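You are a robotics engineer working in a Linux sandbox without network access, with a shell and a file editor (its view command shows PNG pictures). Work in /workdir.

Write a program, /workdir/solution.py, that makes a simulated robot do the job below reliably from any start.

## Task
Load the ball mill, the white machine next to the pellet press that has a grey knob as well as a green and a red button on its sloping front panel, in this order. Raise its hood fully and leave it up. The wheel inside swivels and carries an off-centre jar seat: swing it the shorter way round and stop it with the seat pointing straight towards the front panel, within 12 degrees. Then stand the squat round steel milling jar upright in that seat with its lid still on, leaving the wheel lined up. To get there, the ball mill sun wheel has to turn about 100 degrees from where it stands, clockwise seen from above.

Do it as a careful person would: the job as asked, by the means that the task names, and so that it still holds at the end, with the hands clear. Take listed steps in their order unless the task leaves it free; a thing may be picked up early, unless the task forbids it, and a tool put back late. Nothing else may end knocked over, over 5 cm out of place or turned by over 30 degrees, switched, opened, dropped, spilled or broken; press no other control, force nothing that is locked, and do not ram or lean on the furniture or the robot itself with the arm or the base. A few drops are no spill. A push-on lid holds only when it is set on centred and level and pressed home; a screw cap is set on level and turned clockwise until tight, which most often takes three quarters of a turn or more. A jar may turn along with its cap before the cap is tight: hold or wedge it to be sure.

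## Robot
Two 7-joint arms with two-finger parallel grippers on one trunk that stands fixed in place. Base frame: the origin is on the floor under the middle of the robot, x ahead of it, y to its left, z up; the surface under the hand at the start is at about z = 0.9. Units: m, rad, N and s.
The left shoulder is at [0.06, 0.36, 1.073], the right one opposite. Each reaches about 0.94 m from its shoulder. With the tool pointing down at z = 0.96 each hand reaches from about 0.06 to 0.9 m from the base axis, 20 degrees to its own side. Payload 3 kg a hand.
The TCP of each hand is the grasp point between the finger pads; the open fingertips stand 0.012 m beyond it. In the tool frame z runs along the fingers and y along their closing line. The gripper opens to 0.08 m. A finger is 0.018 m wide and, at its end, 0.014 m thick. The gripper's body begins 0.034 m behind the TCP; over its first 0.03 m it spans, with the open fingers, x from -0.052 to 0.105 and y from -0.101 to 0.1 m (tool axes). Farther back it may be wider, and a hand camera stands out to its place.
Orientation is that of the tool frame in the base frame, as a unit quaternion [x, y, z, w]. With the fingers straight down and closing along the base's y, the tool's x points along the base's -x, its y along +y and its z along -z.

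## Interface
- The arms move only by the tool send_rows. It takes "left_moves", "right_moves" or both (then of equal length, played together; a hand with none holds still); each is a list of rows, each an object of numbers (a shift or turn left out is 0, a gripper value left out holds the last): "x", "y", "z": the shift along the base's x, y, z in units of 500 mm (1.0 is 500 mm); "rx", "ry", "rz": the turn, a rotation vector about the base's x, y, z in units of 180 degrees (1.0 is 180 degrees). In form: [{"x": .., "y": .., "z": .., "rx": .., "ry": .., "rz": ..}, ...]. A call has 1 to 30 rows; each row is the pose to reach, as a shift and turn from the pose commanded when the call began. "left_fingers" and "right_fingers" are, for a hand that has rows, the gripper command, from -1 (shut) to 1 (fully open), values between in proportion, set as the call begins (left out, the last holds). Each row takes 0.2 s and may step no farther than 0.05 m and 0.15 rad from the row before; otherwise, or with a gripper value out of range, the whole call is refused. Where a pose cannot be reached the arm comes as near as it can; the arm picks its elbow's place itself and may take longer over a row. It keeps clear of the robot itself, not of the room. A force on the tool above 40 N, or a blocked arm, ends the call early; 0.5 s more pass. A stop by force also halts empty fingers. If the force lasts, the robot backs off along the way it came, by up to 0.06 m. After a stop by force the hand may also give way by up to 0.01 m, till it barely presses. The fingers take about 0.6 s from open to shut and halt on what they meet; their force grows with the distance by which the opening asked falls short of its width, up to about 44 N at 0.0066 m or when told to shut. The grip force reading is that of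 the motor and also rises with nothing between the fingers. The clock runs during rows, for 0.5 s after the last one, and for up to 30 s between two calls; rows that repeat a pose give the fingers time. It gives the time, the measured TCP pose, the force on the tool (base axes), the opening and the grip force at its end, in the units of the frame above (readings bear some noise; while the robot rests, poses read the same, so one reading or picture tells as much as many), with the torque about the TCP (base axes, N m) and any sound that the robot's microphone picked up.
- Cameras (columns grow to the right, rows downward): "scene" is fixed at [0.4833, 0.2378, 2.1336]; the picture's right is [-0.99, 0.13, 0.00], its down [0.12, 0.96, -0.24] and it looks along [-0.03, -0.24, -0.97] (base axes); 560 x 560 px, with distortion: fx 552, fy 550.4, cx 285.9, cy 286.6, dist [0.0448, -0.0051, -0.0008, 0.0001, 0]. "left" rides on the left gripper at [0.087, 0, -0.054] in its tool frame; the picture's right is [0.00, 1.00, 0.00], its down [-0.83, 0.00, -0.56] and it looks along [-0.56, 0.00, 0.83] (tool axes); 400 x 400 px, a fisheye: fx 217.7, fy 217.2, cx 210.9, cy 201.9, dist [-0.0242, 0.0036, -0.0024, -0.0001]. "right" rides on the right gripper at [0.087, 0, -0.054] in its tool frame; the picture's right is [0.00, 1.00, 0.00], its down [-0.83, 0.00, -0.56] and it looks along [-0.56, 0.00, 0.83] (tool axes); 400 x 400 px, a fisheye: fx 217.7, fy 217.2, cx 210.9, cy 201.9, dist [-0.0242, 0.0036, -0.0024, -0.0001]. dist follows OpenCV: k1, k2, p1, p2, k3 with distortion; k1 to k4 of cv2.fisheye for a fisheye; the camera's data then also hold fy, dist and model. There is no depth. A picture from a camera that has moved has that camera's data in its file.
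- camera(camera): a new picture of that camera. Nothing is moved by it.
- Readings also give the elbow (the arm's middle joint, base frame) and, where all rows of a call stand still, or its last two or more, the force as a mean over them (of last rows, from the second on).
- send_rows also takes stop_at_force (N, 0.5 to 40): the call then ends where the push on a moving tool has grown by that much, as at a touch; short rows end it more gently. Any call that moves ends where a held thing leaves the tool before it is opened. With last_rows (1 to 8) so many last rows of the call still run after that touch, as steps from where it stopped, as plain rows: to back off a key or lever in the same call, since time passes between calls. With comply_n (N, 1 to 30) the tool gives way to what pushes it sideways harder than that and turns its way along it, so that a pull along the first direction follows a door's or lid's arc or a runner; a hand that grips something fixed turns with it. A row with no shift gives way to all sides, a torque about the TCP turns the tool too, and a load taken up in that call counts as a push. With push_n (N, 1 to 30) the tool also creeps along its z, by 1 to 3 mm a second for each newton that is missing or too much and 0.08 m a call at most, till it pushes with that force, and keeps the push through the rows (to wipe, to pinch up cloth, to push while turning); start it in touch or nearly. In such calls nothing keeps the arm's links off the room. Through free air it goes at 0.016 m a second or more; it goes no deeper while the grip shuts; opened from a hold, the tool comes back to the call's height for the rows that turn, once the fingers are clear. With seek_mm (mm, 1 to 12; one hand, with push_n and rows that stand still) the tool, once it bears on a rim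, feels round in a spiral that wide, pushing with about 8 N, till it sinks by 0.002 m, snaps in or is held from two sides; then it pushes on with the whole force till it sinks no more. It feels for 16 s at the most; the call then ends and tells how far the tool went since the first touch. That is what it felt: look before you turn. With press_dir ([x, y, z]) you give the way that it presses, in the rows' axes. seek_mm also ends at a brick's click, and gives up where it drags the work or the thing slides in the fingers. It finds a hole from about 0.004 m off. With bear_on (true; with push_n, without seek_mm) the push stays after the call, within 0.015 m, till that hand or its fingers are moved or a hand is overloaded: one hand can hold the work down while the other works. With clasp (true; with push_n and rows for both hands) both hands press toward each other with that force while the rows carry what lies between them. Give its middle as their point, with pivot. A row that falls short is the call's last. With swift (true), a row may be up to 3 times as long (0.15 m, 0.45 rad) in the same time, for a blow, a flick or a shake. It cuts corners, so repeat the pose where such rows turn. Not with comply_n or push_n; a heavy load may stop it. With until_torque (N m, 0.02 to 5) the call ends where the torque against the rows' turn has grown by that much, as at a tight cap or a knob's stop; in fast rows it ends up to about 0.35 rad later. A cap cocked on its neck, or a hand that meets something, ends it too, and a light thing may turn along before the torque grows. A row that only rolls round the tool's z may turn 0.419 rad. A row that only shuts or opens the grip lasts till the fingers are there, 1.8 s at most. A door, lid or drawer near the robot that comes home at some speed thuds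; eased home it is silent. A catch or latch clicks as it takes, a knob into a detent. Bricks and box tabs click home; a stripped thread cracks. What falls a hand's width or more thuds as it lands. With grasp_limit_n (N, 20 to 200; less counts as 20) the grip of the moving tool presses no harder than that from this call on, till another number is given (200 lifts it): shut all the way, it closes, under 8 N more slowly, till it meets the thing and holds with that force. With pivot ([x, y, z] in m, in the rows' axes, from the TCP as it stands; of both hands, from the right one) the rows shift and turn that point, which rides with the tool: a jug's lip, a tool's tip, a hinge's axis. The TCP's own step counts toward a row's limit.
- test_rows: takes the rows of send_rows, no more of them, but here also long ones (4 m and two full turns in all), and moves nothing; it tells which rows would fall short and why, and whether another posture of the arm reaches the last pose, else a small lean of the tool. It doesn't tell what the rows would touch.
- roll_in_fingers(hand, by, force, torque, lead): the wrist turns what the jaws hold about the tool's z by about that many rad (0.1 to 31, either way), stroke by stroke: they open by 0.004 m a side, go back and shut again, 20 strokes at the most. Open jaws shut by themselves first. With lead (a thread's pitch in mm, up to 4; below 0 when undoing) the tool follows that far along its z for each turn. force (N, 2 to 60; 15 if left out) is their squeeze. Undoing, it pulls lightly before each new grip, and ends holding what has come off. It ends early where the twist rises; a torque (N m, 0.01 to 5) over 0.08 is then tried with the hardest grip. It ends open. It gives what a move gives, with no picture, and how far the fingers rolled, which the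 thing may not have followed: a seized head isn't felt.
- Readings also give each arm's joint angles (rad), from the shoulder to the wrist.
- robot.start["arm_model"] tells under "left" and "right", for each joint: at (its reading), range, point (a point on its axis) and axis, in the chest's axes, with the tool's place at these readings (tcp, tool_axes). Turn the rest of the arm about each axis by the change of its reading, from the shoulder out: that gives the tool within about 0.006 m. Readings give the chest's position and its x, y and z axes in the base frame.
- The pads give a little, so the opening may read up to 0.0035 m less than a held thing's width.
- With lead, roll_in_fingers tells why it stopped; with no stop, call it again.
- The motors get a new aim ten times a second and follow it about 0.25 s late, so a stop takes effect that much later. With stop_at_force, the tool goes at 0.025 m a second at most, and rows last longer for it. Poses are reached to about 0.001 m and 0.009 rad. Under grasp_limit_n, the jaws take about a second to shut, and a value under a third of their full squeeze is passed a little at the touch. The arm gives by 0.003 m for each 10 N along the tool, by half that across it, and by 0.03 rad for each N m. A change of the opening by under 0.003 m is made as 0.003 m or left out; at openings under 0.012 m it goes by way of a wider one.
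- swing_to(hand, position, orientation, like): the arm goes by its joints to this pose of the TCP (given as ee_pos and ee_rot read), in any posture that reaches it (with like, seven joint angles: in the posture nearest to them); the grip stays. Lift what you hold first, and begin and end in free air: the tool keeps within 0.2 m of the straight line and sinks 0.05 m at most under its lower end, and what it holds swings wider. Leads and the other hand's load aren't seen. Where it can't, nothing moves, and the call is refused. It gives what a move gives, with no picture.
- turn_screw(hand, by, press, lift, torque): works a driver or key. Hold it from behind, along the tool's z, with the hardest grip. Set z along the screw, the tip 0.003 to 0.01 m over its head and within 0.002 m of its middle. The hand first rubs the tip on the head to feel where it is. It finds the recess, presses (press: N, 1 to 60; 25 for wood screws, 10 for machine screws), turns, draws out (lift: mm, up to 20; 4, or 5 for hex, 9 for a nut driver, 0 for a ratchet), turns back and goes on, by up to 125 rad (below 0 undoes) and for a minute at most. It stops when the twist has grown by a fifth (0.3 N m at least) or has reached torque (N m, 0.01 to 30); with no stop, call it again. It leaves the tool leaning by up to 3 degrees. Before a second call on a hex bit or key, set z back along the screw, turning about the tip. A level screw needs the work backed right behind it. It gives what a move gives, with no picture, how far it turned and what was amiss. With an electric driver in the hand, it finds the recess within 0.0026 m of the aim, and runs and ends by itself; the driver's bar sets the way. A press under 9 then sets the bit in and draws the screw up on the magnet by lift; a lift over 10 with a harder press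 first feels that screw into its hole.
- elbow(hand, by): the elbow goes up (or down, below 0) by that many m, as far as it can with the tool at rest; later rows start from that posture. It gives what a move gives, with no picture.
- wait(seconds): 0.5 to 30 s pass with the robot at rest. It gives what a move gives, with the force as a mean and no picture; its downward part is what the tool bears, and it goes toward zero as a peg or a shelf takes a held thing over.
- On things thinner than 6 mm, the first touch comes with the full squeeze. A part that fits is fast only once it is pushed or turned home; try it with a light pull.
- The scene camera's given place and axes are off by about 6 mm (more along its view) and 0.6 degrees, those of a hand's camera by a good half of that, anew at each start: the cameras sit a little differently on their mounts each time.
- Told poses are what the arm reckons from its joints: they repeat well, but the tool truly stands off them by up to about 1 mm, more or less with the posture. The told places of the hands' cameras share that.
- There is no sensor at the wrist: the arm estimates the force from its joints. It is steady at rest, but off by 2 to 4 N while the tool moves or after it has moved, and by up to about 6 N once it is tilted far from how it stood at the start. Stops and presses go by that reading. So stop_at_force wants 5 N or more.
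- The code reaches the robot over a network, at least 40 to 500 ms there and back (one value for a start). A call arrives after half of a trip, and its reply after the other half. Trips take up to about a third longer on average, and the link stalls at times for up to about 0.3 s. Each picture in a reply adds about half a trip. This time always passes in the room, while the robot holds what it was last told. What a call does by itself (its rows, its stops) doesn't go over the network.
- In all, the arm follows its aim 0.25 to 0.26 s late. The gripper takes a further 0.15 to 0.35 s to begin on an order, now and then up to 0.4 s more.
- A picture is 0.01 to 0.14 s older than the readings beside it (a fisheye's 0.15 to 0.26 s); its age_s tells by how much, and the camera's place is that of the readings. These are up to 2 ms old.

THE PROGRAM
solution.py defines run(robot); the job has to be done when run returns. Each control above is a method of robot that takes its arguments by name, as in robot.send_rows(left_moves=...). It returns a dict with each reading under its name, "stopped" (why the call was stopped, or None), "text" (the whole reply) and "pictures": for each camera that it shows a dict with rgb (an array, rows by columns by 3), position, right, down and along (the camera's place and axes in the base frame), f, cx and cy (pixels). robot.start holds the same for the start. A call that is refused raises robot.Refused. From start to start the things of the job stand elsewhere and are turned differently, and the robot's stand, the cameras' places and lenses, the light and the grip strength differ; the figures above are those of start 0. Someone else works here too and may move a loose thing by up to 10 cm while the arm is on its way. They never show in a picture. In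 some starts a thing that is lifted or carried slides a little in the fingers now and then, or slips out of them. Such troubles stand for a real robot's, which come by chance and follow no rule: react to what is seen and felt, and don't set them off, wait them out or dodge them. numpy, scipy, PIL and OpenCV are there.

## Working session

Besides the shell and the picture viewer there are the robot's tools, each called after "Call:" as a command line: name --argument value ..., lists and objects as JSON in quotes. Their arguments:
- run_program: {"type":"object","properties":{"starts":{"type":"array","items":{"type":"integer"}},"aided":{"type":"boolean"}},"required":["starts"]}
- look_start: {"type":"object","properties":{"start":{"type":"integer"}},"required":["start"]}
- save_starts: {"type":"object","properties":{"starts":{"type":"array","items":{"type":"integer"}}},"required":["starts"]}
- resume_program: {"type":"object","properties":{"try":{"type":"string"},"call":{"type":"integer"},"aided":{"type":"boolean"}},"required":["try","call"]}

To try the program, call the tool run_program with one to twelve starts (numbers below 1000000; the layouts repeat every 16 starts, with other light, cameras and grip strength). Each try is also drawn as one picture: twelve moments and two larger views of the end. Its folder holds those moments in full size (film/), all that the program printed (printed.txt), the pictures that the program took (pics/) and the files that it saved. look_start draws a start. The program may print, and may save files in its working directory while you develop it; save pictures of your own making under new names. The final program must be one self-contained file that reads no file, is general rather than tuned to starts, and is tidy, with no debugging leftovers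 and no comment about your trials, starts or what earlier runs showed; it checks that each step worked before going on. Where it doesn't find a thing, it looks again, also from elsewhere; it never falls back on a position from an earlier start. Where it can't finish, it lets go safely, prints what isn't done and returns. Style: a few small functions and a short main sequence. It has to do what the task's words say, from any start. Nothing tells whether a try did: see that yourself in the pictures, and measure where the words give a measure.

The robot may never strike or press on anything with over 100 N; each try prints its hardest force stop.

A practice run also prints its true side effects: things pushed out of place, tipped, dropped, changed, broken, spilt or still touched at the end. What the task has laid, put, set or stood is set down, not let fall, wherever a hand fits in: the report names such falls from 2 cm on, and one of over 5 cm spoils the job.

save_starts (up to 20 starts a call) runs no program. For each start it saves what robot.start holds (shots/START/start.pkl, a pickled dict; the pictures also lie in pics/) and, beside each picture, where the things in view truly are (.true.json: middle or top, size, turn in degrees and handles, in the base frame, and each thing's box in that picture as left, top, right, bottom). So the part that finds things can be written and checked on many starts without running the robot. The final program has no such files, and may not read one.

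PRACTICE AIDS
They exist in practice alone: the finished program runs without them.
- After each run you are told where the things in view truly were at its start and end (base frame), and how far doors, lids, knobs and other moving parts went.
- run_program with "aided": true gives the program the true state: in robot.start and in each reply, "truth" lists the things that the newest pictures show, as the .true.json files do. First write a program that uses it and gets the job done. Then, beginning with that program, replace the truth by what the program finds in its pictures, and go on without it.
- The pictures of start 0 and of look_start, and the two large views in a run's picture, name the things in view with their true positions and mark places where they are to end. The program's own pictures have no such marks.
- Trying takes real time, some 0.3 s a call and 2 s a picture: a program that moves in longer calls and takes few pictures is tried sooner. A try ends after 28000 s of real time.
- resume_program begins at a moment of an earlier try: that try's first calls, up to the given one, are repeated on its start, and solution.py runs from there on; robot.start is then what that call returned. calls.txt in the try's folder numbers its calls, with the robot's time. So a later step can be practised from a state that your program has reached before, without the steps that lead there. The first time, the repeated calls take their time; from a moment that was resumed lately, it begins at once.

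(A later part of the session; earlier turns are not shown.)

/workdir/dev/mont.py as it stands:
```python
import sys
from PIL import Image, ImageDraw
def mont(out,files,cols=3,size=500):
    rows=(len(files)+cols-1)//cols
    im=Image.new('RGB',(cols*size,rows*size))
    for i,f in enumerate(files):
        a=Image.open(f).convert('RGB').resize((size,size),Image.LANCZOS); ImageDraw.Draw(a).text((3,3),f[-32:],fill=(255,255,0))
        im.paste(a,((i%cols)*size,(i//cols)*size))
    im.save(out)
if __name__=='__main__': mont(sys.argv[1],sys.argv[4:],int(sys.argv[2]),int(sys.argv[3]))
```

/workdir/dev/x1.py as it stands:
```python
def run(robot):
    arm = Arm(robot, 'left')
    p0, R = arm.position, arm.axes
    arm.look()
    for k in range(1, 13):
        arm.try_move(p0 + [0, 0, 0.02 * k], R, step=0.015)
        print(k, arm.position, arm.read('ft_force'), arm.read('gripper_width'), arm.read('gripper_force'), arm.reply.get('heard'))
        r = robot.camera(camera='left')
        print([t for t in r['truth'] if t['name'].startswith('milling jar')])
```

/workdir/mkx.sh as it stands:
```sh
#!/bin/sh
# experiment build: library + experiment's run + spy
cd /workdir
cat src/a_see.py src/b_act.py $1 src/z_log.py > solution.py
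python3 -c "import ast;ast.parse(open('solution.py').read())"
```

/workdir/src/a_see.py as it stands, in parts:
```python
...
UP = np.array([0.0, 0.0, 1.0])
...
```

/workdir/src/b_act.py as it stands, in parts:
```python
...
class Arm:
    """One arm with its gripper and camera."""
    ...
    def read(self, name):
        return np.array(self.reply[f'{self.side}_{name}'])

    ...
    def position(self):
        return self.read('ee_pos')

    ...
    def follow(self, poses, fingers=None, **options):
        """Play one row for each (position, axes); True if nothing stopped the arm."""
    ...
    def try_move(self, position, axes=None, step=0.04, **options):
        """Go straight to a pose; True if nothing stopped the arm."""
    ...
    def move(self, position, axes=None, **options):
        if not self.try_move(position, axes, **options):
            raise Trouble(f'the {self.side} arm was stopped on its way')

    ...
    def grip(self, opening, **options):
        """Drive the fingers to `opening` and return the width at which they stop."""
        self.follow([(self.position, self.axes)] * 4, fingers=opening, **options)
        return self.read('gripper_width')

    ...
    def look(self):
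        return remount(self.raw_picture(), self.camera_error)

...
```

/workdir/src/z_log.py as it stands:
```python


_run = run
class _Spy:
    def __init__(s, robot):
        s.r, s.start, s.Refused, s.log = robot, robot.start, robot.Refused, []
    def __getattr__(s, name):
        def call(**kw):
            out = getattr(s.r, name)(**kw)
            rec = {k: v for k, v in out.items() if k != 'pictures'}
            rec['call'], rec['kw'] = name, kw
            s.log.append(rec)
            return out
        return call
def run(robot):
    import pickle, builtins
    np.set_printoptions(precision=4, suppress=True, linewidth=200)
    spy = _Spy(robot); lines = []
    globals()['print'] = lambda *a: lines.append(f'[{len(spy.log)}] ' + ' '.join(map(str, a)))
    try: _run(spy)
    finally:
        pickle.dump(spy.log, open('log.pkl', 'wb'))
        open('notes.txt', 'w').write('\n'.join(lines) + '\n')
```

```bash
cd /workdir && cat $(ls -d runs/* | tail -1)/notes.txt
```

```text
[3] [ 0.3091 -0.2041  0.9467] 0.0636
[4] 0.01 149.5 [ 0.3087 -0.2045  0.9572] [-1.2  1.1 -4.8] 0.0636 44.0 None
[5] [([0.308, -0.204, 0.937], 0), ([0.308, -0.204, 0.972], 0)] None None None None
[6] 0.13 152.7 [ 0.3097 -0.2038  1.0774] [ 0.2 -1.  -6.1] 0.0636 43.8 None
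[7] [([0.309, -0.203, 1.057], 0), ([0.309, -0.203, 1.092], 0)] None None None None
[8] 0.14 154.4 [ 0.3096 -0.2039  1.0872] [-1.2  0.9 -5.5] 0.0636 44.3 None
[9] [([0.309, -0.203, 1.067], 0), ([0.309, -0.203, 1.102], 0)] None None None None
[10] 0.145 156.3 [ 0.3096 -0.2044  1.0914] [ 0.3  1.  -5.8] 0.0636 43.9 None
[11] [([0.309, -0.204, 1.071], 0), ([0.309, -0.204, 1.106], 0)] None None None None
[12] 0.15 158.0 [ 0.3085 -0.2046  1.0968] [-0.9  0.2 -4.5] 0.0636 44.2 None
[13] [([0.308, -0.204, 1.077], 0), ([0.308, -0.204, 1.112], 0)] None None None None
[14] 0.155 159.7 [ 0.3099 -0.2046  1.1022] [ 0.4  1.6 -6.1] 0.0636 44.2 None
[15] [([0.309, -0.204, 1.082], 0), ([0.309, -0.204, 1.117], 0)] None None None None
[16] 0.16 161.5 [ 0.3083 -0.2043  1.1071] [ 0.6  1.2 -5.7] 0.0636 43.9 None
[17] [([0.308, -0.203, 1.087], 0), ([0.308, -0.203, 1.122], 0)] None None None None
[18] 0.165 163.3 [ 0.3098 -0.2039  1.1117] [-2.4 -0.3 -5.4] 0.0636 44.0 None
[19] [([0.309, -0.203, 1.091], 0), ([0.31, -0.203, 1.127], 0)] None None None None
[20] 0.17 165.2 [ 0.3101 -0.2039  1.1171] [ 0.6 -0.2 -4.6] 0.0636 43.4 None
[21] [([0.309, -0.203, 1.097], 0), ([0.31, -0.203, 1.132], 0)] None None None None
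[22] 0.175 167.0 [ 0.3085 -0.2044  1.1222] [-0.2  0.7 -5. ] 0.0636 44.3 None
[23] [([0.308, -0.204, 1.102], 0), ([0.308, -0.204, 1.137], 0)] None None None None
[24] 0.18 168.8 [ 0.3098 -0.2044  1.1267] [ 0.4  0.1 -6.9] 0.0636 44.0 None
[25] [([0.309, -0.203, 1.106], 0), ([0.309, -0.203, 1.141], 0)] None None None None
[26] 0.185 170.6 [ 0.3087 -0.2042  1.1324] [-0.4  1.5 -4.6] 0.0636 43.6 None
[27] [([0.308, -0.204, 1.112], 0), ([0.308, -0.204, 1.147], 0)] None None None None
[28] 0.25 173.2 [ 0.3095 -0.2035  1.1971] [-0.1  0.7 -7.1] 0.0636 44.3 None
[29] [([0.309, -0.203, 1.177], 0), ([0.309, -0.203, 1.212], 0)] None None None None
```

```bash
cd /workdir && cat > dev/x2.py <<'E'

H = 0.047
def run(robot):
    arm = Arm(robot, 'left')
    R = arm.axes
    p0 = np.r_[arm.position[:2], 0.9 + H]
    arm.move(p0, R)
    arm.move(p0, R)
    arm.grip(0, grasp_limit_n=200)
    print(arm.position, arm.read('gripper_width'))
    for k in np.arange(0.02, 0.25, 0.02):
        arm.try_move(p0 + [0, 0, k], R, step=0.015)
        print(round(k, 3), arm.reply['t'], arm.position, arm.read('ft_force'), arm.read('gripper_width'), arm.read('gripper_force'), arm.reply.get('heard'))
        r = robot.camera(camera='left')
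        print([(t['centre'], t['tilt']) for t in r['truth'] if t['name'].startswith('milling jar')])
E
./mkx.sh dev/x2.py
```

```text
(no output)
```

Call:
resume_program --try "010_start0" --call 62 --aided true

```text
start 0: the program ran to its end; ended at 173 s after 27 calls; force stops 0; side effects: mill jar/cap is still touched; picture: runs/014_start0/film.png
truly, at the start (base frame, m): ball mill hood middle [0.614, 0.13, 1.164], turned to -0.0 degrees (shut 0.0, open 100.0); ball mill sun wheel middle [0.61, 0.132, 1.086], turned to 100.0 degrees (shut 0.0, open 360.0); milling jar middle [0.31, -0.203, 0.926], turned -90.0 degrees; ball mill jar seat top [0.622, 0.061, 1.09], turned 10.0 degrees; pellet press pump lever middle [0.561, 0.539, 1.185], turned to -0.0 degrees (shut 0.0, open 38.0); powder jar middle [0.777, -0.297, 1.585], turned -103.0 degrees; sealed slurry tube cap middle [0.38, -0.368, 1.012], turned -90.0 degrees; roller mixer front roller middle [0.682, -0.352, 0.97], turned to 0.0 degrees (shut 0.0, open 360.0); sealed slurry tube cap middle [0.38, -0.418, 1.012], turned -90.0 degrees; ball mill power switch middle [0.36, 0.28, 1.026], turned to -0.0 degrees (shut 0.0, open 36.0); roller mixer rear roller middle [0.718, -0.352, 0.97], turned to 0.0 degrees (shut 0.0, open 360.0); sealed slurry tube cap middle [0.38, -0.468, 1.012], turned -90.0 degrees; roller mixer motor switch middle [0.599, -0.215, 0.967], turned to -0.0 degrees (shut 0.0, open 36.0); bench centrifuge power switch middle [0.454, -0.62, 1.046], turned to -0.0 degrees (shut 0.0, open 36.0); roller mixer middle [0.699, -0.32, 0.955], turned -90.0 degrees; pellet press guard door middle [0.494, 0.703, 1.143], turned to 0.0 degrees (shut 0.0, open 110.0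)
truly, at the end (base frame, m): ball mill hood middle [0.912, 0.13, 1.296], turned to 100.0 degrees (shut 0.0, open 100.0); ball mill sun wheel middle [0.612, 0.13, 1.086], turned to 1.4 degrees (shut 0.0, open 360.0); milling jar middle [0.273, -0.199, 0.927], turned -91.0 degrees; ball mill jar seat top [0.54, 0.128, 1.09], turned -89.0 degrees; milling jar cap middle [0.308, -0.203, 1.201], turned -90.0 degrees; sealed slurry tube cap middle [0.38, -0.368, 1.012], turned -90.0 degrees; sealed slurry tube cap middle [0.38, -0.418, 1.012], turned -90.0 degrees; ball mill stop button middle [0.355, 0.01, 0.998], slid to -0.0 (shut 0.0, open 0.003); sealed slurry tube middle [0.38, -0.368, 0.955], turned -90.0 degrees; sealed slurry tube middle [0.38, -0.418, 0.955], turned -90.0 degrees; sealed slurry tube cap middle [0.38, -0.468, 1.012], turned -90.0 degrees; ball mill start button middle [0.355, 0.08, 0.998], slid to -0.0 (shut 0.0, open 0.003); sealed slurry tube middle [0.38, -0.468, 0.955], turned -90.0 degrees; tube rack middle [0.38, -0.443, 0.925], turned -90.0 degrees; roller mixer motor switch middle [0.599, -0.215, 0.967], turned to -0.0 degrees (shut 0.0, open 36.0); bench centrifuge power switch middle [0.454, -0.62, 1.046], turned to -0.0 degrees (shut 0.0, open 36.0)
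truly, parts that move: ball mill hood turns from 0 (shut) to 100 (open) degrees: -0 at the start, -0 to 100 on the way, 100 at the end; ball mill sun wheel turns from 0 (shut) to 360 (open) degrees: 100 at the start, 1.4 to 100 on the way, 1.4 at the end; pellet press pump lever turns from 0 (shut) to 38 (open) degrees: -0 at the start, -0 to -0 on the way, -0 at the end; roller mixer front roller turns from 0 (shut) to 360 (open) degrees: 0 at the start, 0 to 0 on the way, 0 at the end; ball mill power switch turns from 0 (shut) to 36 (open) degrees: -0 at the start, -0 to -0 on the way, -0 at the end; roller mixer rear roller turns from 0 (shut) to 360 (open) degrees: 0 at the start, 0 to 0 on the way, 0 at the end; roller mixer motor switch turns from 0 (shut) to 36 (open) degrees: -0 at the start, -0 to -0 on the way, -0 at the end; bench centrifuge power switch turns from 0 (shut) to 36 (open) degrees: -0 at the start, -0 to -0 on the way, -0 at the end
```

```bash
cd /workdir && cat $(ls -d runs/* | tail -1)/notes.txt
```

```text
[3] [ 0.3091 -0.2041  0.9467] 0.0636
[4] 0.02 149.7 [ 0.3092 -0.204   0.968 ] [-0.4  0.6 -6.3] 0.0636 44.0 None
[5] [([0.308, -0.203, 0.947], 1), ([0.309, -0.203, 0.982], 1)]
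[6] 0.04 151.8 [ 0.3095 -0.2043  0.9863] [ 0.8  0.5 -5.7] 0.0636 43.8 None
[7] [([0.309, -0.204, 0.966], 1), ([0.309, -0.204, 1.001], 1)]
[8] 0.06 153.8 [ 0.3086 -0.2039  1.007 ] [-1.   0.8 -5.4] 0.0636 44.3 None
[9] [([0.308, -0.204, 0.986], 0), ([0.308, -0.203, 1.022], 0)]
[10] 0.08 155.8 [ 0.3102 -0.2042  1.0273] [ 0.5 -0.5 -5.4] 0.0636 43.9 None
[11] [([0.309, -0.204, 1.007], 1), ([0.31, -0.204, 1.042], 1)]
[12] 0.1 157.9 [ 0.3084 -0.2051  1.0467] [-0.5  0.3 -4.4] 0.0636 44.2 None
[13] [([0.308, -0.204, 1.026], 1), ([0.309, -0.204, 1.062], 1)]
[14] 0.12 159.8 [ 0.3098 -0.2033  1.0675] [ 0.4  1.1 -6.3] 0.0636 43.8 None
[15] [([0.309, -0.203, 1.047], 0), ([0.309, -0.203, 1.082], 0)]
[16] 0.14 161.7 [ 0.3095 -0.2048  1.0869] [ 0.1  0.5 -6.4] 0.0636 43.9 None
[17] [([0.309, -0.204, 1.066], 0), ([0.309, -0.204, 1.101], 0)]
[18] 0.16 163.7 [ 0.3086 -0.2044  1.1067] [-0.1  0.9 -5.8] 0.0636 44.0 None
[19] [([0.308, -0.204, 1.086], 0), ([0.308, -0.204, 1.121], 0)]
[20] 0.18 165.7 [ 0.3104 -0.2038  1.1273] [-0.2  0.6 -6.2] 0.0636 43.7 None
[21] [([0.309, -0.203, 1.107], 0), ([0.309, -0.203, 1.142], 0)]
[22] 0.2 168.2 [ 0.3086 -0.2041  1.1483] [-0.1  1.6  0. ] 0.0551 44.2 pop, thud
[23] [([0.273, -0.199, 0.927], 0), ([0.308, -0.203, 1.163], 0)]
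[24] 0.22 170.4 [ 0.3099 -0.204   1.1656] [-0.6  0.8 -0.2] 0.0551 43.8 None
[25] [([0.273, -0.199, 0.927], 0), ([0.309, -0.203, 1.18], 0)]
[26] 0.24 172.4 [ 0.3085 -0.2046  1.1869] [ 1.1  0.9 -0.3] 0.0551 43.4 None
[27] [([0.273, -0.199, 0.927], 0), ([0.308, -0.203, 1.201], 0)]
```

```bash
cd /workdir && cat > dev/x2.py <<'E'

H = 0.056
def run(robot):
    arm = Arm(robot, 'left')
    R = arm.axes
    p0 = np.r_[arm.position[:2], 0.9 + H]
    arm.move(p0, R)
    arm.move(p0, R)
    arm.grip(0, grasp_limit_n=200)
    print(arm.position, arm.read('gripper_width'))
    for k in [(0, 0, .12), (0, 0, .25), (0, 0.15, .25), (0, 0, .25), (0, 0, .1), (0, 0, .25), (0, 0.15, .25), (0, 0, .25), (0, 0, .1), (0, 0, .25), (0, 0.15, .25), (0, 0, .25), (0, 0, .1)]:
        arm.try_move(p0 + k, R, step=0.02)
        print(k, arm.reply['t'], arm.position, arm.read('ft_force'), arm.read('gripper_width'), arm.read('gripper_force'), arm.reply.get('heard'))
        r = robot.camera(camera='left')
        print([(t['centre'], t['tilt']) for t in r['truth'] if t['name'].startswith('milling jar')])
        if arm.read('gripper_width') < 0.06: break
E
./mkx.sh dev/x2.py
```

```text
(no output)
```

Call:
resume_program --try "010_start0" --call 62 --aided true

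```text
start 0: the program ran to its end; ended at 190 s after 29 calls; force stops 0; side effects: mill jar/cap is still touched; picture: runs/015_start0/film.png
truly, at the start (base frame, m): ball mill hood middle [0.614, 0.13, 1.164], turned to -0.0 degrees (shut 0.0, open 100.0); ball mill sun wheel middle [0.61, 0.132, 1.086], turned to 100.0 degrees (shut 0.0, open 360.0); milling jar middle [0.31, -0.203, 0.926], turned -90.0 degrees; ball mill jar seat top [0.622, 0.061, 1.09], turned 10.0 degrees; pellet press pump lever middle [0.561, 0.539, 1.185], turned to -0.0 degrees (shut 0.0, open 38.0); powder jar middle [0.777, -0.297, 1.585], turned -103.0 degrees; sealed slurry tube cap middle [0.38, -0.368, 1.012], turned -90.0 degrees; roller mixer front roller middle [0.682, -0.352, 0.97], turned to 0.0 degrees (shut 0.0, open 360.0); sealed slurry tube cap middle [0.38, -0.418, 1.012], turned -90.0 degrees; ball mill power switch middle [0.36, 0.28, 1.026], turned to -0.0 degrees (shut 0.0, open 36.0); roller mixer rear roller middle [0.718, -0.352, 0.97], turned to 0.0 degrees (shut 0.0, open 360.0); sealed slurry tube cap middle [0.38, -0.468, 1.012], turned -90.0 degrees; roller mixer motor switch middle [0.599, -0.215, 0.967], turned to -0.0 degrees (shut 0.0, open 36.0); bench centrifuge power switch middle [0.454, -0.62, 1.046], turned to -0.0 degrees (shut 0.0, open 36.0); roller mixer middle [0.699, -0.32, 0.955], turned -90.0 degrees; pellet press guard door middle [0.494, 0.703, 1.143], turned to 0.0 degrees (shut 0.0, open 110.0)
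truly, at the end (base frame, m): ball mill hood middle [0.912, 0.13, 1.296], turned to 100.0 degrees (shut 0.0, open 100.0); ball mill sun wheel middle [0.612, 0.13, 1.086], turned to 1.4 degrees (shut 0.0, open 360.0); milling jar middle [0.308, -0.203, 1.026], turned -90.0 degrees; ball mill jar seat top [0.54, 0.128, 1.09], turned -89.0 degrees; milling jar cap middle [0.308, -0.203, 1.061], turned -90.0 degrees; sealed slurry tube cap middle [0.38, -0.368, 1.012], turned -90.0 degrees; sealed slurry tube middle [0.38, -0.368, 0.955], turned -90.0 degrees; ball mill stop button middle [0.355, 0.01, 0.998], slid to -0.0 (shut 0.0, open 0.003); sealed slurry tube cap middle [0.38, -0.418, 1.012], turned -90.0 degrees; sealed slurry tube middle [0.38, -0.418, 0.955], turned -90.0 degrees; sealed slurry tube cap middle [0.38, -0.468, 1.012], turned -90.0 degrees; tube rack middle [0.38, -0.443, 0.925], turned -90.0 degrees; sealed slurry tube middle [0.38, -0.468, 0.955], turned -90.0 degrees; ball mill start button middle [0.355, 0.08, 0.998], slid to -0.0 (shut 0.0, open 0.003); roller mixer motor switch middle [0.599, -0.215, 0.967], turned to -0.0 degrees (shut 0.0, open 36.0); vials top drawer middle [0.41, -0.315, 0.759], slid to 0.0 (shut 0.0, open 0.4)
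truly, parts that move: ball mill hood turns from 0 (shut) to 100 (open) degrees: -0 at the start, -0 to 100 on the way, 100 at the end; ball mill sun wheel turns from 0 (shut) to 360 (open) degrees: 100 at the start, 1.4 to 100 on the way, 1.4 at the end; pellet press pump lever turns from 0 (shut) to 38 (open) degrees: -0 at the start, -0 to -0 on the way, -0 at the end; roller mixer front roller turns from 0 (shut) to 360 (open) degrees: 0 at the start, 0 to 0 on the way, 0 at the end; ball mill power switch turns from 0 (shut) to 36 (open) degrees: -0 at the start, -0 to -0 on the way, -0 at the end; roller mixer rear roller turns from 0 (shut) to 360 (open) degrees: 0 at the start, 0 to 0 on the way, 0 at the end; roller mixer motor switch turns from 0 (shut) to 36 (open) degrees: -0 at the start, -0 to -0 on the way, -0 at the end; bench centrifuge power switch turns from 0 (shut) to 36 (open) degrees: -0 at the start, -0 to -0 on the way, -0 at the end
```

```bash
cd /workdir && cat $(ls -d runs/* | tail -1)/notes.txt
```

```text
[3] [ 0.309  -0.2046  0.9563] 0.0695
[4] (0, 0, 0.12) 150.6 [ 0.3093 -0.2042  1.0761] [-1.   0.9 -6. ] 0.0695 44.4 None
[5] [([0.309, -0.203, 1.047], 1), ([0.309, -0.203, 1.082], 1)]
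[6] (0, 0, 0.25) 153.5 [ 0.309  -0.2043  1.2061] [ 0.7  1.3 -5.3] 0.0695 43.9 None
[7] [([0.308, -0.203, 1.176], 1), ([0.308, -0.203, 1.211], 1)]
[8] (0, 0.15, 0.25) 156.9 [ 0.3097 -0.054   1.2057] [-0.9  1.1 -4.5] 0.0695 44.2 None
[9] [([0.309, -0.053, 1.176], 1), ([0.309, -0.053, 1.211], 1)]
[10] (0, 0, 0.25) 160.1 [ 0.3094 -0.204   1.2057] [ 0.9  1.9 -4.7] 0.0695 44.1 None
[11] [([0.308, -0.203, 1.176], 0), ([0.308, -0.203, 1.211], 0)]
[12] (0, 0, 0.1) 163.3 [ 0.3093 -0.2042  1.0565] [-2.   0.8 -4.7] 0.0695 44.1 None
[13] [([0.308, -0.203, 1.027], 0), ([0.308, -0.203, 1.062], 0)]
[14] (0, 0, 0.25) 166.6 [ 0.3094 -0.2041  1.2058] [-0.3 -0.2 -5.4] 0.0695 43.8 None
[15] [([0.308, -0.203, 1.176], 0), ([0.308, -0.203, 1.211], 0)]
[16] (0, 0.15, 0.25) 169.8 [ 0.3094 -0.0549  1.2067] [-1.3  0.5 -5.4] 0.0695 43.8 None
[17] [([0.308, -0.053, 1.177], 0), ([0.309, -0.054, 1.212], 0)]
[18] (0, 0, 0.25) 172.9 [ 0.3088 -0.2038  1.2055] [ 0.2  1.5 -6. ] 0.0695 43.9 None
[19] [([0.308, -0.202, 1.176], 0), ([0.308, -0.203, 1.211], 0)]
[20] (0, 0, 0.1) 176.1 [ 0.3097 -0.2041  1.0563] [-1.1  1.  -4.5] 0.0695 43.9 None
[21] [([0.309, -0.203, 1.027], 0), ([0.309, -0.203, 1.062], 0)]
[22] (0, 0, 0.25) 179.2 [ 0.309  -0.2047  1.2055] [-0.4  0.7 -4.4] 0.0695 43.4 None
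[23] [([0.308, -0.203, 1.175], 0), ([0.308, -0.203, 1.211], 0)]
[24] (0, 0.15, 0.25) 182.3 [ 0.3092 -0.0535  1.2063] [-0.2  0.  -3.8] 0.0695 44.1 None
[25] [([0.308, -0.052, 1.176], 0), ([0.308, -0.052, 1.212], 0)]
[26] (0, 0, 0.25) 185.5 [ 0.31   -0.2043  1.2058] [-1.9  0.3 -5.1] 0.0695 44.2 None
[27] [([0.309, -0.203, 1.176], 0), ([0.309, -0.203, 1.211], 0)]
[28] (0, 0, 0.1) 188.7 [ 0.3092 -0.204   1.0564] [ 1.1  0.5 -5.3] 0.0695 43.7 None
[29] [([0.308, -0.203, 1.026], 0), ([0.308, -0.203, 1.061], 0)]
```

```bash
cd /workdir && tail -3 runs/014_start0/calls.txt; cat > dev/x3.py <<'E'

def rep(arm, robot, tag):
    print(tag, arm.reply['t'], arm.position, arm.read('ft_force'), arm.read('gripper_width'), arm.read('gripper_force'), arm.reply.get('heard'))
    arm.robot.wait(seconds=0.5)
    r = robot.camera(camera='left')
    T = {t['name']: t for t in r['truth']}
    print([(t['name'], t['centre'], t['tilt']) for t in r['truth'] if t['name'].startswith('milling jar')])
    return T
def run(robot):
    arm = Arm(robot, 'left')
    R = arm.axes
    jar = np.array([0.273, -0.199, 0.9])
    rep(arm, robot, 'begin')
    spot = np.array([0.29, -0.31, 0.9])
    arm.move(spot + 0.2 * UP, R)
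    arm.move(spot + 0.03 * UP, R)
    arm.try_move(spot + 0.011 * UP, R, step=0.002, stop_at_force=8)
    rep(arm, robot, 'down')
    arm.grip(0.08)
    T = rep(arm, robot, 'open')
    arm.move(spot + 0.15 * UP, R)
    T = rep(arm, robot, 'up')
    lid = np.r_[T['milling jar cap']['centre'][:2], 0.9]
    arm.move(lid + 0.05 * UP, R)
    arm.try_move(lid + 0.0135 * UP, R, step=0.003, stop_at_force=8)
    arm.grip(0)
    rep(arm, robot, 'grip')
    arm.move(lid + 0.13 * UP, R)
    arm.move(jar + 0.13 * UP, R)
    rep(arm, robot, 'above')
    arm.move(jar + 0.085 * UP, R)
    rep(arm, robot, 'near')
    arm.try_move(jar + 0.06 * UP, R, step=0.0015, stop_at_force=8)
    rep(arm, robot, 'touch')
    arm.try_move(arm.position - 0.015 * UP, R, step=0.001, stop_at_force=28)
    rep(arm, robot, 'press')
    arm.grip(0.08)
    arm.move(jar + 0.15 * UP, R)
    rep(arm, robot, 'up')
E
./mkx.sh dev/x3.py
```

```text
87 170.8 s camera
88 172.4 s send_rows
89 172.9 s camera
```

Call:
resume_program --try "014_start0" --call 89 --aided true

```text
start 0: the program crashed; ended at 179 s after 4 calls; force stops 1, the hardest at 40 N; side effects: mill jar is still touched; picture: runs/016_start0/film.png
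truly, at the start (base frame, m): ball mill hood middle [0.614, 0.13, 1.164], turned to -0.0 degrees (shut 0.0, open 100.0); ball mill sun wheel middle [0.61, 0.132, 1.086], turned to 100.0 degrees (shut 0.0, open 360.0); milling jar middle [0.31, -0.203, 0.926], turned -90.0 degrees; ball mill jar seat top [0.622, 0.061, 1.09], turned 10.0 degrees; pellet press pump lever middle [0.561, 0.539, 1.185], turned to -0.0 degrees (shut 0.0, open 38.0); powder jar middle [0.777, -0.297, 1.585], turned -103.0 degrees; sealed slurry tube cap middle [0.38, -0.368, 1.012], turned -90.0 degrees; roller mixer front roller middle [0.682, -0.352, 0.97], turned to 0.0 degrees (shut 0.0, open 360.0); sealed slurry tube cap middle [0.38, -0.418, 1.012], turned -90.0 degrees; ball mill power switch middle [0.36, 0.28, 1.026], turned to -0.0 degrees (shut 0.0, open 36.0); roller mixer rear roller middle [0.718, -0.352, 0.97], turned to 0.0 degrees (shut 0.0, open 360.0); sealed slurry tube cap middle [0.38, -0.468, 1.012], turned -90.0 degrees; roller mixer motor switch middle [0.599, -0.215, 0.967], turned to -0.0 degrees (shut 0.0, open 36.0); bench centrifuge power switch middle [0.454, -0.62, 1.046], turned to -0.0 degrees (shut 0.0, open 36.0); roller mixer middle [0.699, -0.32, 0.955], turned -90.0 degrees; pellet press guard door middle [0.494, 0.703, 1.143], turned to 0.0 degrees (shut 0.0, open 110.0)
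truly, at the end (base frame, m): ball mill hood middle [0.912, 0.13, 1.296], turned to 100.0 degrees (shut 0.0, open 100.0); ball mill sun wheel middle [0.612, 0.13, 1.086], turned to 1.4 degrees (shut 0.0, open 360.0); milling jar middle [0.289, -0.31, 0.927], turned -91.0 degrees; ball mill jar seat top [0.54, 0.128, 1.09], turned -89.0 degrees; milling jar cap middle [0.289, -0.31, 0.962], turned -91.0 degrees; sealed slurry tube middle [0.38, -0.368, 0.955], turned -90.0 degrees; sealed slurry tube cap middle [0.38, -0.368, 1.012], turned -90.0 degrees; sealed slurry tube middle [0.38, -0.418, 0.955], turned -90.0 degrees; sealed slurry tube cap middle [0.38, -0.418, 1.012], turned -90.0 degrees; tube rack middle [0.38, -0.443, 0.925], turned -90.0 degrees; sealed slurry tube middle [0.38, -0.468, 0.955], turned -90.0 degrees; sealed slurry tube cap middle [0.38, -0.468, 1.012], turned -90.0 degrees; vials top drawer middle [0.41, -0.315, 0.759], slid to 0.0 (shut 0.0, open 0.4); roller mixer motor switch middle [0.599, -0.215, 0.967], turned to -0.0 degrees (shut 0.0, open 36.0); ball mill stop button middle [0.355, 0.01, 0.998], slid to -0.0 (shut 0.0, open 0.003); bench centrifuge power switch middle [0.454, -0.62, 1.046], turned to -0.0 degrees (shut 0.0, open 36.0)
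truly, parts that move: ball mill hood turns from 0 (shut) to 100 (open) degrees: -0 at the start, -0 to 100 on the way, 100 at the end; ball mill sun wheel turns from 0 (shut) to 360 (open) degrees: 100 at the start, 1.4 to 100 on the way, 1.4 at the end; pellet press pump lever turns from 0 (shut) to 38 (open) degrees: -0 at the start, -0 to -0 on the way, -0 at the end; roller mixer front roller turns from 0 (shut) to 360 (open) degrees: 0 at the start, 0 to 0 on the way, 0 at the end; ball mill power switch turns from 0 (shut) to 36 (open) degrees: -0 at the start, -0 to -0 on the way, -0 at the end; roller mixer rear roller turns from 0 (shut) to 360 (open) degrees: 0 at the start, 0 to 0 on the way, 0 at the end; roller mixer motor switch turns from 0 (shut) to 36 (open) degrees: -0 at the start, -0 to -0 on the way, -0 at the end; bench centrifuge power switch turns from 0 (shut) to 36 (open) degrees: -0 at the start, -0 to -0 on the way, -0 at the end
Traceback (most recent call last):
  File "solution.py", line 646, in run
    try: _run(spy)
         ~~~~^^^^^
  File "solution.py", line 603, in run
    arm.move(spot + 0.03 * UP, R)
    ~~~~~~~~^^^^^^^^^^^^^^^^^^^^^
  File "solution.py", line 311, in move
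    raise Trouble(f'the {self.side} arm was stopped on its way')
<run_path>.Trouble: the left arm was stopped on its way
```

```bash
cd /workdir && D=$(ls -d runs/* | tail -1); cat $D/notes.txt; python3 dev/mont.py dev/m0.png 4 400 $(ls $D/pics/*left.png | tail -10)
```

```text
[0] begin 172.1 [ 0.3087 -0.2047  1.1868] [ 0.   0.  -5.5] 0.0636 44.1 None
[2] [('milling jar', [0.308, -0.204, 1.166], 0), ('milling jar cap', [0.308, -0.204, 1.201], 0)]
[4] stopped in row 5 (left hand): the force on the tool passed its limit at 40 N (the readings are from after the stop); the commanded pose is now the measured one
```

View /workdir/dev/m0.png

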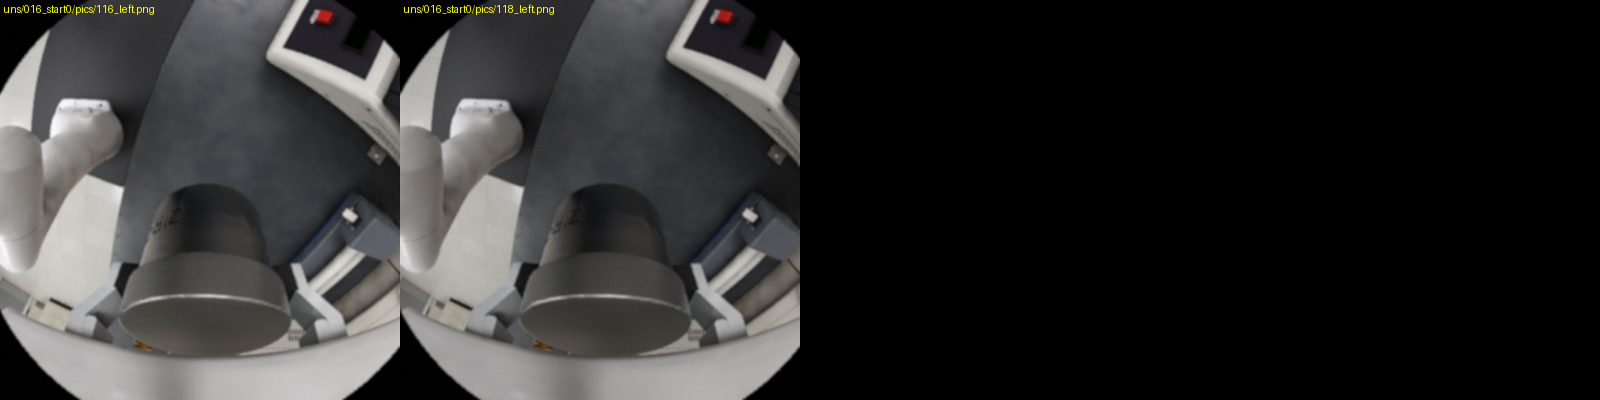

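```bash
cd /workdir && python3 - <<'E'
s=open('dev/x3.py').read()
s=s.replace("""    jar = np.array([0.273, -0.199, 0.9])
    rep(arm, robot, 'begin')
    spot = np.array([0.29, -0.31, 0.9])
""","""    p0 = arm.position
    for k in (0.125, 0.245, 0.1, 0.245, 0.05, 0.245, 0.05, 0.245):
        arm.try_move(p0 + k * UP, R, step=0.02)
        print(k, arm.reply.get('heard'), arm.reply['stopped'])
        if arm.read('gripper_width') < 0.06: break
    else: return
    arm.move(p0 + 0.245 * UP, R)
    T = rep(arm, robot, 'begin')
    jar = np.r_[T['milling jar']['centre'][:2], 0.9]
    spot = np.array([0.28, -0.32, 0.9])
""")
open('dev/x3.py','w').write(s)
E
./mkx.sh dev/x3.py
```

```text
(no output)
```

Call:
resume_program --try "010_start0" --call 63 --aided true

```text
start 0: the program ran to its end; ended at 168 s after 8 calls; force stops 0; side effects: mill jar is still touched; mill jar/cap is still touched; picture: runs/017_start0/film.png
truly, at the start (base frame, m): ball mill hood middle [0.614, 0.13, 1.164], turned to -0.0 degrees (shut 0.0, open 100.0); ball mill sun wheel middle [0.61, 0.132, 1.086], turned to 100.0 degrees (shut 0.0, open 360.0); milling jar middle [0.31, -0.203, 0.926], turned -90.0 degrees; ball mill jar seat top [0.622, 0.061, 1.09], turned 10.0 degrees; pellet press pump lever middle [0.561, 0.539, 1.185], turned to -0.0 degrees (shut 0.0, open 38.0); powder jar middle [0.777, -0.297, 1.585], turned -103.0 degrees; sealed slurry tube cap middle [0.38, -0.368, 1.012], turned -90.0 degrees; roller mixer front roller middle [0.682, -0.352, 0.97], turned to 0.0 degrees (shut 0.0, open 360.0); sealed slurry tube cap middle [0.38, -0.418, 1.012], turned -90.0 degrees; ball mill power switch middle [0.36, 0.28, 1.026], turned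 to -0.0 degrees (shut 0.0, open 36.0); roller mixer rear roller middle [0.718, -0.352, 0.97], turned to 0.0 degrees (shut 0.0, open 360.0); sealed slurry tube cap middle [0.38, -0.468, 1.012], turned -90.0 degrees; roller mixer motor switch middle [0.599, -0.215, 0.967], turned to -0.0 degrees (shut 0.0, open 36.0); bench centrifuge power switch middle [0.454, -0.62, 1.046], turned to -0.0 degrees (shut 0.0, open 36.0); roller mixer middle [0.699, -0.32, 0.955], turned -90.0 degrees; pellet press guard door middle [0.494, 0.703, 1.143], turned to 0.0 degrees (shut 0.0, open 110.0)
truly, at the end (base frame, m): ball mill hood middle [0.912, 0.13, 1.296], turned to 100.0 degrees (shut 0.0, open 100.0); ball mill sun wheel middle [0.612, 0.13, 1.086], turned to 1.4 degrees (shut 0.0, open 360.0); milling jar middle [0.308, -0.203, 1.169], turned -91.0 degrees; ball mill jar seat top [0.54, 0.128, 1.09], turned -89.0 degrees; milling jar cap middle [0.307, -0.203, 1.205], turned -91.0 degrees; sealed slurry tube cap middle [0.38, -0.368, 1.012], turned -90.0 degrees; sealed slurry tube cap middle [0.38, -0.418, 1.012], turned -90.0 degrees; ball mill stop button middle [0.355, 0.01, 0.998], slid to -0.0 (shut 0.0, open 0.003); sealed slurry tube middle [0.38, -0.368, 0.955], turned -90.0 degrees; sealed slurry tube middle [0.38, -0.418, 0.955], turned -90.0 degrees; sealed slurry tube cap middle [0.38, -0.468, 1.012], turned -90.0 degrees; ball mill start button middle [0.355, 0.08, 0.998], slid to -0.0 (shut 0.0, open 0.003); sealed slurry tube middle [0.38, -0.468, 0.955], turned -90.0 degrees; tube rack middle [0.38, -0.443, 0.925], turned -90.0 degrees; roller mixer motor switch middle [0.599, -0.215, 0.967], turned to -0.0 degrees (shut 0.0, open 36.0); bench centrifuge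 power switch middle [0.454, -0.62, 1.046], turned to -0.0 degrees (shut 0.0, open 36.0)
truly, parts that move: ball mill hood turns from 0 (shut) to 100 (open) degrees: -0 at the start, -0 to 100 on the way, 100 at the end; ball mill sun wheel turns from 0 (shut) to 360 (open) degrees: 100 at the start, 1.4 to 100 on the way, 1.4 at the end; pellet press pump lever turns from 0 (shut) to 38 (open) degrees: -0 at the start, -0 to -0 on the way, -0 at the end; roller mixer front roller turns from 0 (shut) to 360 (open) degrees: 0 at the start, 0 to 0 on the way, 0 at the end; ball mill power switch turns from 0 (shut) to 36 (open) degrees: -0 at the start, -0 to -0 on the way, -0 at the end; roller mixer rear roller turns from 0 (shut) to 360 (open) degrees: 0 at the start, 0 to 0 on the way, 0 at the end; roller mixer motor switch turns from 0 (shut) to 36 (open) degrees: -0 at the start, -0 to -0 on the way, -0 at the end; bench centrifuge power switch turns from 0 (shut) to 36 (open) degrees: -0 at the start, -0 to -0 on the way, -0 at the end
```

```bash
cd /workdir && D=$(ls -d runs/* | tail -1); cat $D/notes.txt; python3 dev/mont.py dev/m0.png 4 400 $(ls $D/pics/*left.png | tail -10)
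```

```text
[1] 0.125 None None
[2] 0.245 None None
[3] 0.1 None None
[4] 0.245 None None
[5] 0.05 None None
[6] 0.245 None None
[7] 0.05 None None
[8] 0.245 None Nonels: cannot access 'runs/017_start0/pics/*left.png': No such file or directory
Traceback (most recent call last):
AttributeError: '_idat' object has no attribute 'fileno'

During handling of the above exception, another exception occurred:

Traceback (most recent call last):
  File "/workdir/dev/mont.py", line 10, in <module>
    if __name__=='__main__': mont(sys.argv[1],sys.argv[4:],int(sys.argv[2]),int(sys.argv[3]))
                             ~~~~^^^^^^^^^^^^^^^^^^^^^^^^^^^^^^^^^^^^^^^^^^^^^^^^^^^^^^^^^^^^
  File "/workdir/dev/mont.py", line 9, in mont
    im.save(out)
    ~~~~~~~^^^^^
ValueError: cannot write empty image
```

View /workdir/dev/m0.png

```bash
cd /workdir && python3 - <<'E'
s=open('dev/x3.py').read()
s=s.replace("""    for k in (0.125, 0.245, 0.1, 0.245, 0.05, 0.245, 0.05, 0.245):
        arm.try_move(p0 + k * UP, R, step=0.02)
        print(k, arm.reply.get('heard'), arm.reply['stopped'])
""","""    arm.look()
    for k in np.arange(1, 13) * 0.02:
        arm.try_move(p0 + k * UP, R, step=0.015)
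        r = robot.camera(camera='left')
        print(k, arm.reply.get('heard'), arm.reply['stopped'], arm.position, [(t['centre'], t['tilt']) for t in r['truth'] if t['name'].startswith('milling jar')])
""")
open('dev/x3.py','w').write(s)
E
./mkx.sh dev/x3.py
```

```text
(no output)
```

Call:
resume_program --try "010_start0" --call 63 --aided true

```text
start 0: the program ran to its end; ended at 172 s after 26 calls; force stops 0; side effects: mill jar is still touched; picture: runs/018_start0/film.png
truly, at the start (base frame, m): ball mill hood middle [0.614, 0.13, 1.164], turned to -0.0 degrees (shut 0.0, open 100.0); ball mill sun wheel middle [0.61, 0.132, 1.086], turned to 100.0 degrees (shut 0.0, open 360.0); milling jar middle [0.31, -0.203, 0.926], turned -90.0 degrees; ball mill jar seat top [0.622, 0.061, 1.09], turned 10.0 degrees; pellet press pump lever middle [0.561, 0.539, 1.185], turned to -0.0 degrees (shut 0.0, open 38.0); powder jar middle [0.777, -0.297, 1.585], turned -103.0 degrees; sealed slurry tube cap middle [0.38, -0.368, 1.012], turned -90.0 degrees; roller mixer front roller middle [0.682, -0.352, 0.97], turned to 0.0 degrees (shut 0.0, open 360.0); sealed slurry tube cap middle [0.38, -0.418, 1.012], turned -90.0 degrees; ball mill power switch middle [0.36, 0.28, 1.026], turned to -0.0 degrees (shut 0.0, open 36.0); roller mixer rear roller middle [0.718, -0.352, 0.97], turned to 0.0 degrees (shut 0.0, open 360.0); sealed slurry tube cap middle [0.38, -0.468, 1.012], turned -90.0 degrees; roller mixer motor switch middle [0.599, -0.215, 0.967], turned to -0.0 degrees (shut 0.0, open 36.0); bench centrifuge power switch middle [0.454, -0.62, 1.046], turned to -0.0 degrees (shut 0.0, open 36.0); roller mixer middle [0.699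, -0.32, 0.955], turned -90.0 degrees; pellet press guard door middle [0.494, 0.703, 1.143], turned to 0.0 degrees (shut 0.0, open 110.0)
truly, at the end (base frame, m): ball mill hood middle [0.912, 0.13, 1.296], turned to 100.0 degrees (shut 0.0, open 100.0); ball mill sun wheel middle [0.612, 0.13, 1.086], turned to 1.4 degrees (shut 0.0, open 360.0); milling jar middle [0.308, -0.204, 1.167], turned -90.0 degrees; ball mill jar seat top [0.54, 0.128, 1.09], turned -89.0 degrees; milling jar cap middle [0.308, -0.203, 1.202], turned -90.0 degrees; sealed slurry tube cap middle [0.38, -0.368, 1.012], turned -90.0 degrees; sealed slurry tube cap middle [0.38, -0.418, 1.012], turned -90.0 degrees; ball mill stop button middle [0.355, 0.01, 0.998], slid to -0.0 (shut 0.0, open 0.003); sealed slurry tube middle [0.38, -0.368, 0.955], turned -90.0 degrees; sealed slurry tube middle [0.38, -0.418, 0.955], turned -90.0 degrees; sealed slurry tube cap middle [0.38, -0.468, 1.012], turned -90.0 degrees; ball mill start button middle [0.355, 0.08, 0.998], slid to -0.0 (shut 0.0, open 0.003); sealed slurry tube middle [0.38, -0.468, 0.955], turned -90.0 degrees; tube rack middle [0.38, -0.443, 0.925], turned -90.0 degrees; roller mixer motor switch middle [0.599, -0.215, 0.967], turned to -0.0 degrees (shut 0.0, open 36.0); bench centrifuge power switch middle [0.454, -0.62, 1.046], turned to -0.0 degrees (shut 0.0, open 36.0)
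truly, parts that move: ball mill hood turns from 0 (shut) to 100 (open) degrees: -0 at the start, -0 to 100 on the way, 100 at the end; ball mill sun wheel turns from 0 (shut) to 360 (open) degrees: 100 at the start, 1.4 to 100 on the way, 1.4 at the end; pellet press pump lever turns from 0 (shut) to 38 (open) degrees: -0 at the start, -0 to -0 on the way, -0 at the end; roller mixer front roller turns from 0 (shut) to 360 (open) degrees: 0 at the start, 0 to 0 on the way, 0 at the end; ball mill power switch turns from 0 (shut) to 36 (open) degrees: -0 at the start, -0 to -0 on the way, -0 at the end; roller mixer rear roller turns from 0 (shut) to 360 (open) degrees: 0 at the start, 0 to 0 on the way, 0 at the end; roller mixer motor switch turns from 0 (shut) to 36 (open) degrees: -0 at the start, -0 to -0 on the way, -0 at the end; bench centrifuge power switch turns from 0 (shut) to 36 (open) degrees: -0 at the start, -0 to -0 on the way, -0 at the end
```

```bash
cd /workdir && D=$(ls -d runs/* | tail -1); cat $D/notes.txt; python3 dev/mont.py dev/m0.png 4 400 $(ls $D/pics/*left.png | tail -10)
```

```text
[4] 0.02 None None [ 0.3088 -0.2039  0.9639] [([0.308, -0.203, 0.946], 0), ([0.308, -0.203, 0.981], 0)]
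[6] 0.04 None None [ 0.3088 -0.2047  0.9853] [([0.308, -0.204, 0.967], 0), ([0.308, -0.204, 1.002], 0)]
[8] 0.06 None None [ 0.3095 -0.2034  1.0052] [([0.309, -0.203, 0.987], 0), ([0.309, -0.203, 1.022], 0)]
[10] 0.08 None None [ 0.3091 -0.2048  1.0245] [([0.309, -0.204, 1.006], 0), ([0.309, -0.204, 1.041], 0)]
[12] 0.1 None None [ 0.3102 -0.2037  1.045 ] [([0.309, -0.203, 1.027], 0), ([0.309, -0.203, 1.062], 0)]
[14] 0.12 None None [ 0.3083 -0.2045  1.0656] [([0.308, -0.204, 1.047], 0), ([0.308, -0.204, 1.082], 0)]
[16] 0.14 None None [ 0.3087 -0.2036  1.084 ] [([0.308, -0.203, 1.066], 0), ([0.308, -0.203, 1.101], 0)]
[18] 0.16 None None [ 0.3089 -0.2047  1.1051] [([0.308, -0.204, 1.087], 0), ([0.308, -0.204, 1.122], 0)]
[20] 0.18 None None [ 0.3093 -0.2041  1.1248] [([0.309, -0.203, 1.107], 0), ([0.309, -0.203, 1.142], 0)]
[22] 0.2 None None [ 0.3097 -0.2041  1.1452] [([0.309, -0.203, 1.126], 0), ([0.309, -0.203, 1.162], 0)]
[24] 0.22 None None [ 0.3088 -0.2038  1.1644] [([0.308, -0.203, 1.146], 0), ([0.308, -0.203, 1.181], 0)]
[26] 0.24 None None [ 0.3088 -0.204   1.185 ] [([0.308, -0.203, 1.167], 0), ([0.308, -0.203, 1.202], 0)]
```

```bash
cd /workdir && python3 - <<'E'
s=open('dev/x3.py').read()
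a=s.index("    arm.look()\n    for k in np.arange(1, 13)"); b=s.index("    else: return")
s=s[:a]+"""    arm.move(p0 + 0.06 * UP, R)
    for k in range(4):
        arm.grip(0.0665)
        print('loose', arm.reply.get('heard'), arm.read('gripper_width'), arm.read('ft_force'))
        p = arm.position
        arm.follow([(p + 0.1 * UP, R), (p, R), (p + 0.05 * UP, R), (p, R), (p, R)], swift=True)
        print('jerk', arm.reply.get('heard'), arm.reply['stopped'])
        if arm.grip(0) < 0.06: break
"""+s[b:]
open('dev/x3.py','w').write(s)
E
./mkx.sh dev/x3.py
```

```text
(no output)
```

Call:
resume_program --try "010_start0" --call 63 --aided true

```text
start 0: the program crashed; ended at 179 s after 20 calls; force stops 1, the hardest at 60 N; side effects: mill jar/cap is still touched; picture: runs/019_start0/film.png
truly, at the start (base frame, m): ball mill hood middle [0.614, 0.13, 1.164], turned to -0.0 degrees (shut 0.0, open 100.0); ball mill sun wheel middle [0.61, 0.132, 1.086], turned to 100.0 degrees (shut 0.0, open 360.0); milling jar middle [0.31, -0.203, 0.926], turned -90.0 degrees; ball mill jar seat top [0.622, 0.061, 1.09], turned 10.0 degrees; pellet press pump lever middle [0.561, 0.539, 1.185], turned to -0.0 degrees (shut 0.0, open 38.0); powder jar middle [0.777, -0.297, 1.585], turned -103.0 degrees; sealed slurry tube cap middle [0.38, -0.368, 1.012], turned -90.0 degrees; roller mixer front roller middle [0.682, -0.352, 0.97], turned to 0.0 degrees (shut 0.0, open 360.0); sealed slurry tube cap middle [0.38, -0.418, 1.012], turned -90.0 degrees; ball mill power switch middle [0.36, 0.28, 1.026], turned to -0.0 degrees (shut 0.0, open 36.0); roller mixer rear roller middle [0.718, -0.352, 0.97], turned to 0.0 degrees (shut 0.0, open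 360.0); sealed slurry tube cap middle [0.38, -0.468, 1.012], turned -90.0 degrees; roller mixer motor switch middle [0.599, -0.215, 0.967], turned to -0.0 degrees (shut 0.0, open 36.0); bench centrifuge power switch middle [0.454, -0.62, 1.046], turned to -0.0 degrees (shut 0.0, open 36.0); roller mixer middle [0.699, -0.32, 0.955], turned -90.0 degrees; pellet press guard door middle [0.494, 0.703, 1.143], turned to 0.0 degrees (shut 0.0, open 110.0)
truly, at the end (base frame, m): ball mill hood middle [0.912, 0.13, 1.296], turned to 100.0 degrees (shut 0.0, open 100.0); ball mill sun wheel middle [0.612, 0.13, 1.086], turned to 1.4 degrees (shut 0.0, open 360.0); milling jar middle [0.33, -0.179, 0.927], turned -98.0 degrees; ball mill jar seat top [0.54, 0.128, 1.09], turned -89.0 degrees; milling jar cap middle [0.33, -0.179, 0.962], turned -98.0 degrees; sealed slurry tube middle [0.38, -0.368, 0.955], turned -90.0 degrees; sealed slurry tube cap middle [0.38, -0.368, 1.012], turned -90.0 degrees; sealed slurry tube middle [0.38, -0.418, 0.955], turned -90.0 degrees; sealed slurry tube cap middle [0.38, -0.418, 1.012], turned -90.0 degrees; tube rack middle [0.38, -0.443, 0.925], turned -90.0 degrees; ball mill stop button middle [0.355, 0.01, 0.998], slid to -0.0 (shut 0.0, open 0.003); sealed slurry tube middle [0.38, -0.468, 0.955], turned -90.0 degrees; sealed slurry tube cap middle [0.38, -0.468, 1.012], turned -90.0 degrees; vials top drawer middle [0.41, -0.315, 0.759], slid to 0.0 (shut 0.0, open 0.4); roller mixer motor switch middle [0.599, -0.215, 0.967], turned to -0.0 degrees (shut 0.0, open 36.0); ball mill start button middle [0.355, 0.08, 0.998], slid to -0.0 (shut 0.0, open 0.003)
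truly, parts that move: ball mill hood turns from 0 (shut) to 100 (open) degrees: -0 at the start, -0 to 100 on the way, 100 at the end; ball mill sun wheel turns from 0 (shut) to 360 (open) degrees: 100 at the start, 1.4 to 100 on the way, 1.4 at the end; pellet press pump lever turns from 0 (shut) to 38 (open) degrees: -0 at the start, -0 to -0 on the way, -0 at the end; roller mixer front roller turns from 0 (shut) to 360 (open) degrees: 0 at the start, 0 to 0 on the way, 0 at the end; ball mill power switch turns from 0 (shut) to 36 (open) degrees: -0 at the start, -0 to -0 on the way, -0 at the end; roller mixer rear roller turns from 0 (shut) to 360 (open) degrees: 0 at the start, 0 to 0 on the way, 0 at the end; roller mixer motor switch turns from 0 (shut) to 36 (open) degrees: -0 at the start, -0 to -0 on the way, -0 at the end; bench centrifuge power switch turns from 0 (shut) to 36 (open) degrees: -0 at the start, -0 to -0 on the way, -0 at the end
Traceback (most recent call last):
  File "solution.py", line 657, in run
    try: _run(spy)
         ~~~~^^^^^
  File "solution.py", line 622, in run
    arm.move(lid + 0.05 * UP, R)
    ~~~~~~~~^^^^^^^^^^^^^^^^^^^^
  File "solution.py", line 311, in move
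    raise Trouble(f'the {self.side} arm was stopped on its way')
<run_path>.Trouble: the left arm was stopped on its way
```

```bash
cd /workdir && D=$(ls -d runs/* | tail -1); cat $D/notes.txt; python3 dev/mont.py dev/m0.png 4 400 $(ls $D/pics/*left.png | tail -10)
```

```text
[2] loose None 0.0666 [ 0.  -0.1  0.1]
[3] jerk None None
[5] begin 155.4 [ 0.3084 -0.2049  1.1905] [-0.2  0.6  0.9] 0.0 32.8 None
[7] [('milling jar', [0.316, -0.206, 0.927], 0), ('milling jar cap', [0.316, -0.206, 0.962], 0)]
[11] down 166.2 [ 0.2799 -0.3203  0.95  ] [-0.6 -0.3  1.6] 0.0 33.0 None
[13] [('milling jar', [0.316, -0.206, 0.927], 0), ('milling jar cap', [0.316, -0.206, 0.962], 0)]
[14] open 170.6 [ 0.2799 -0.3202  0.95  ] [-0.4 -0.4  1.7] 0.0801 0.1 None
[16] [('milling jar', [0.316, -0.206, 0.927], 0), ('milling jar cap', [0.316, -0.206, 0.962], 0)]
[17] up 174.2 [ 0.2792 -0.3197  1.0504] [-0.4 -0.5 -1.9] 0.0801 0.1 None
[19] [('milling jar', [0.316, -0.206, 0.927], 0), ('milling jar cap', [0.316, -0.206, 0.962], 0)]
[20] stopped in row 4 (left hand): the force on the tool passed its limit at 60 N (the readings are from after the stop); the commanded pose is now the measured one
```

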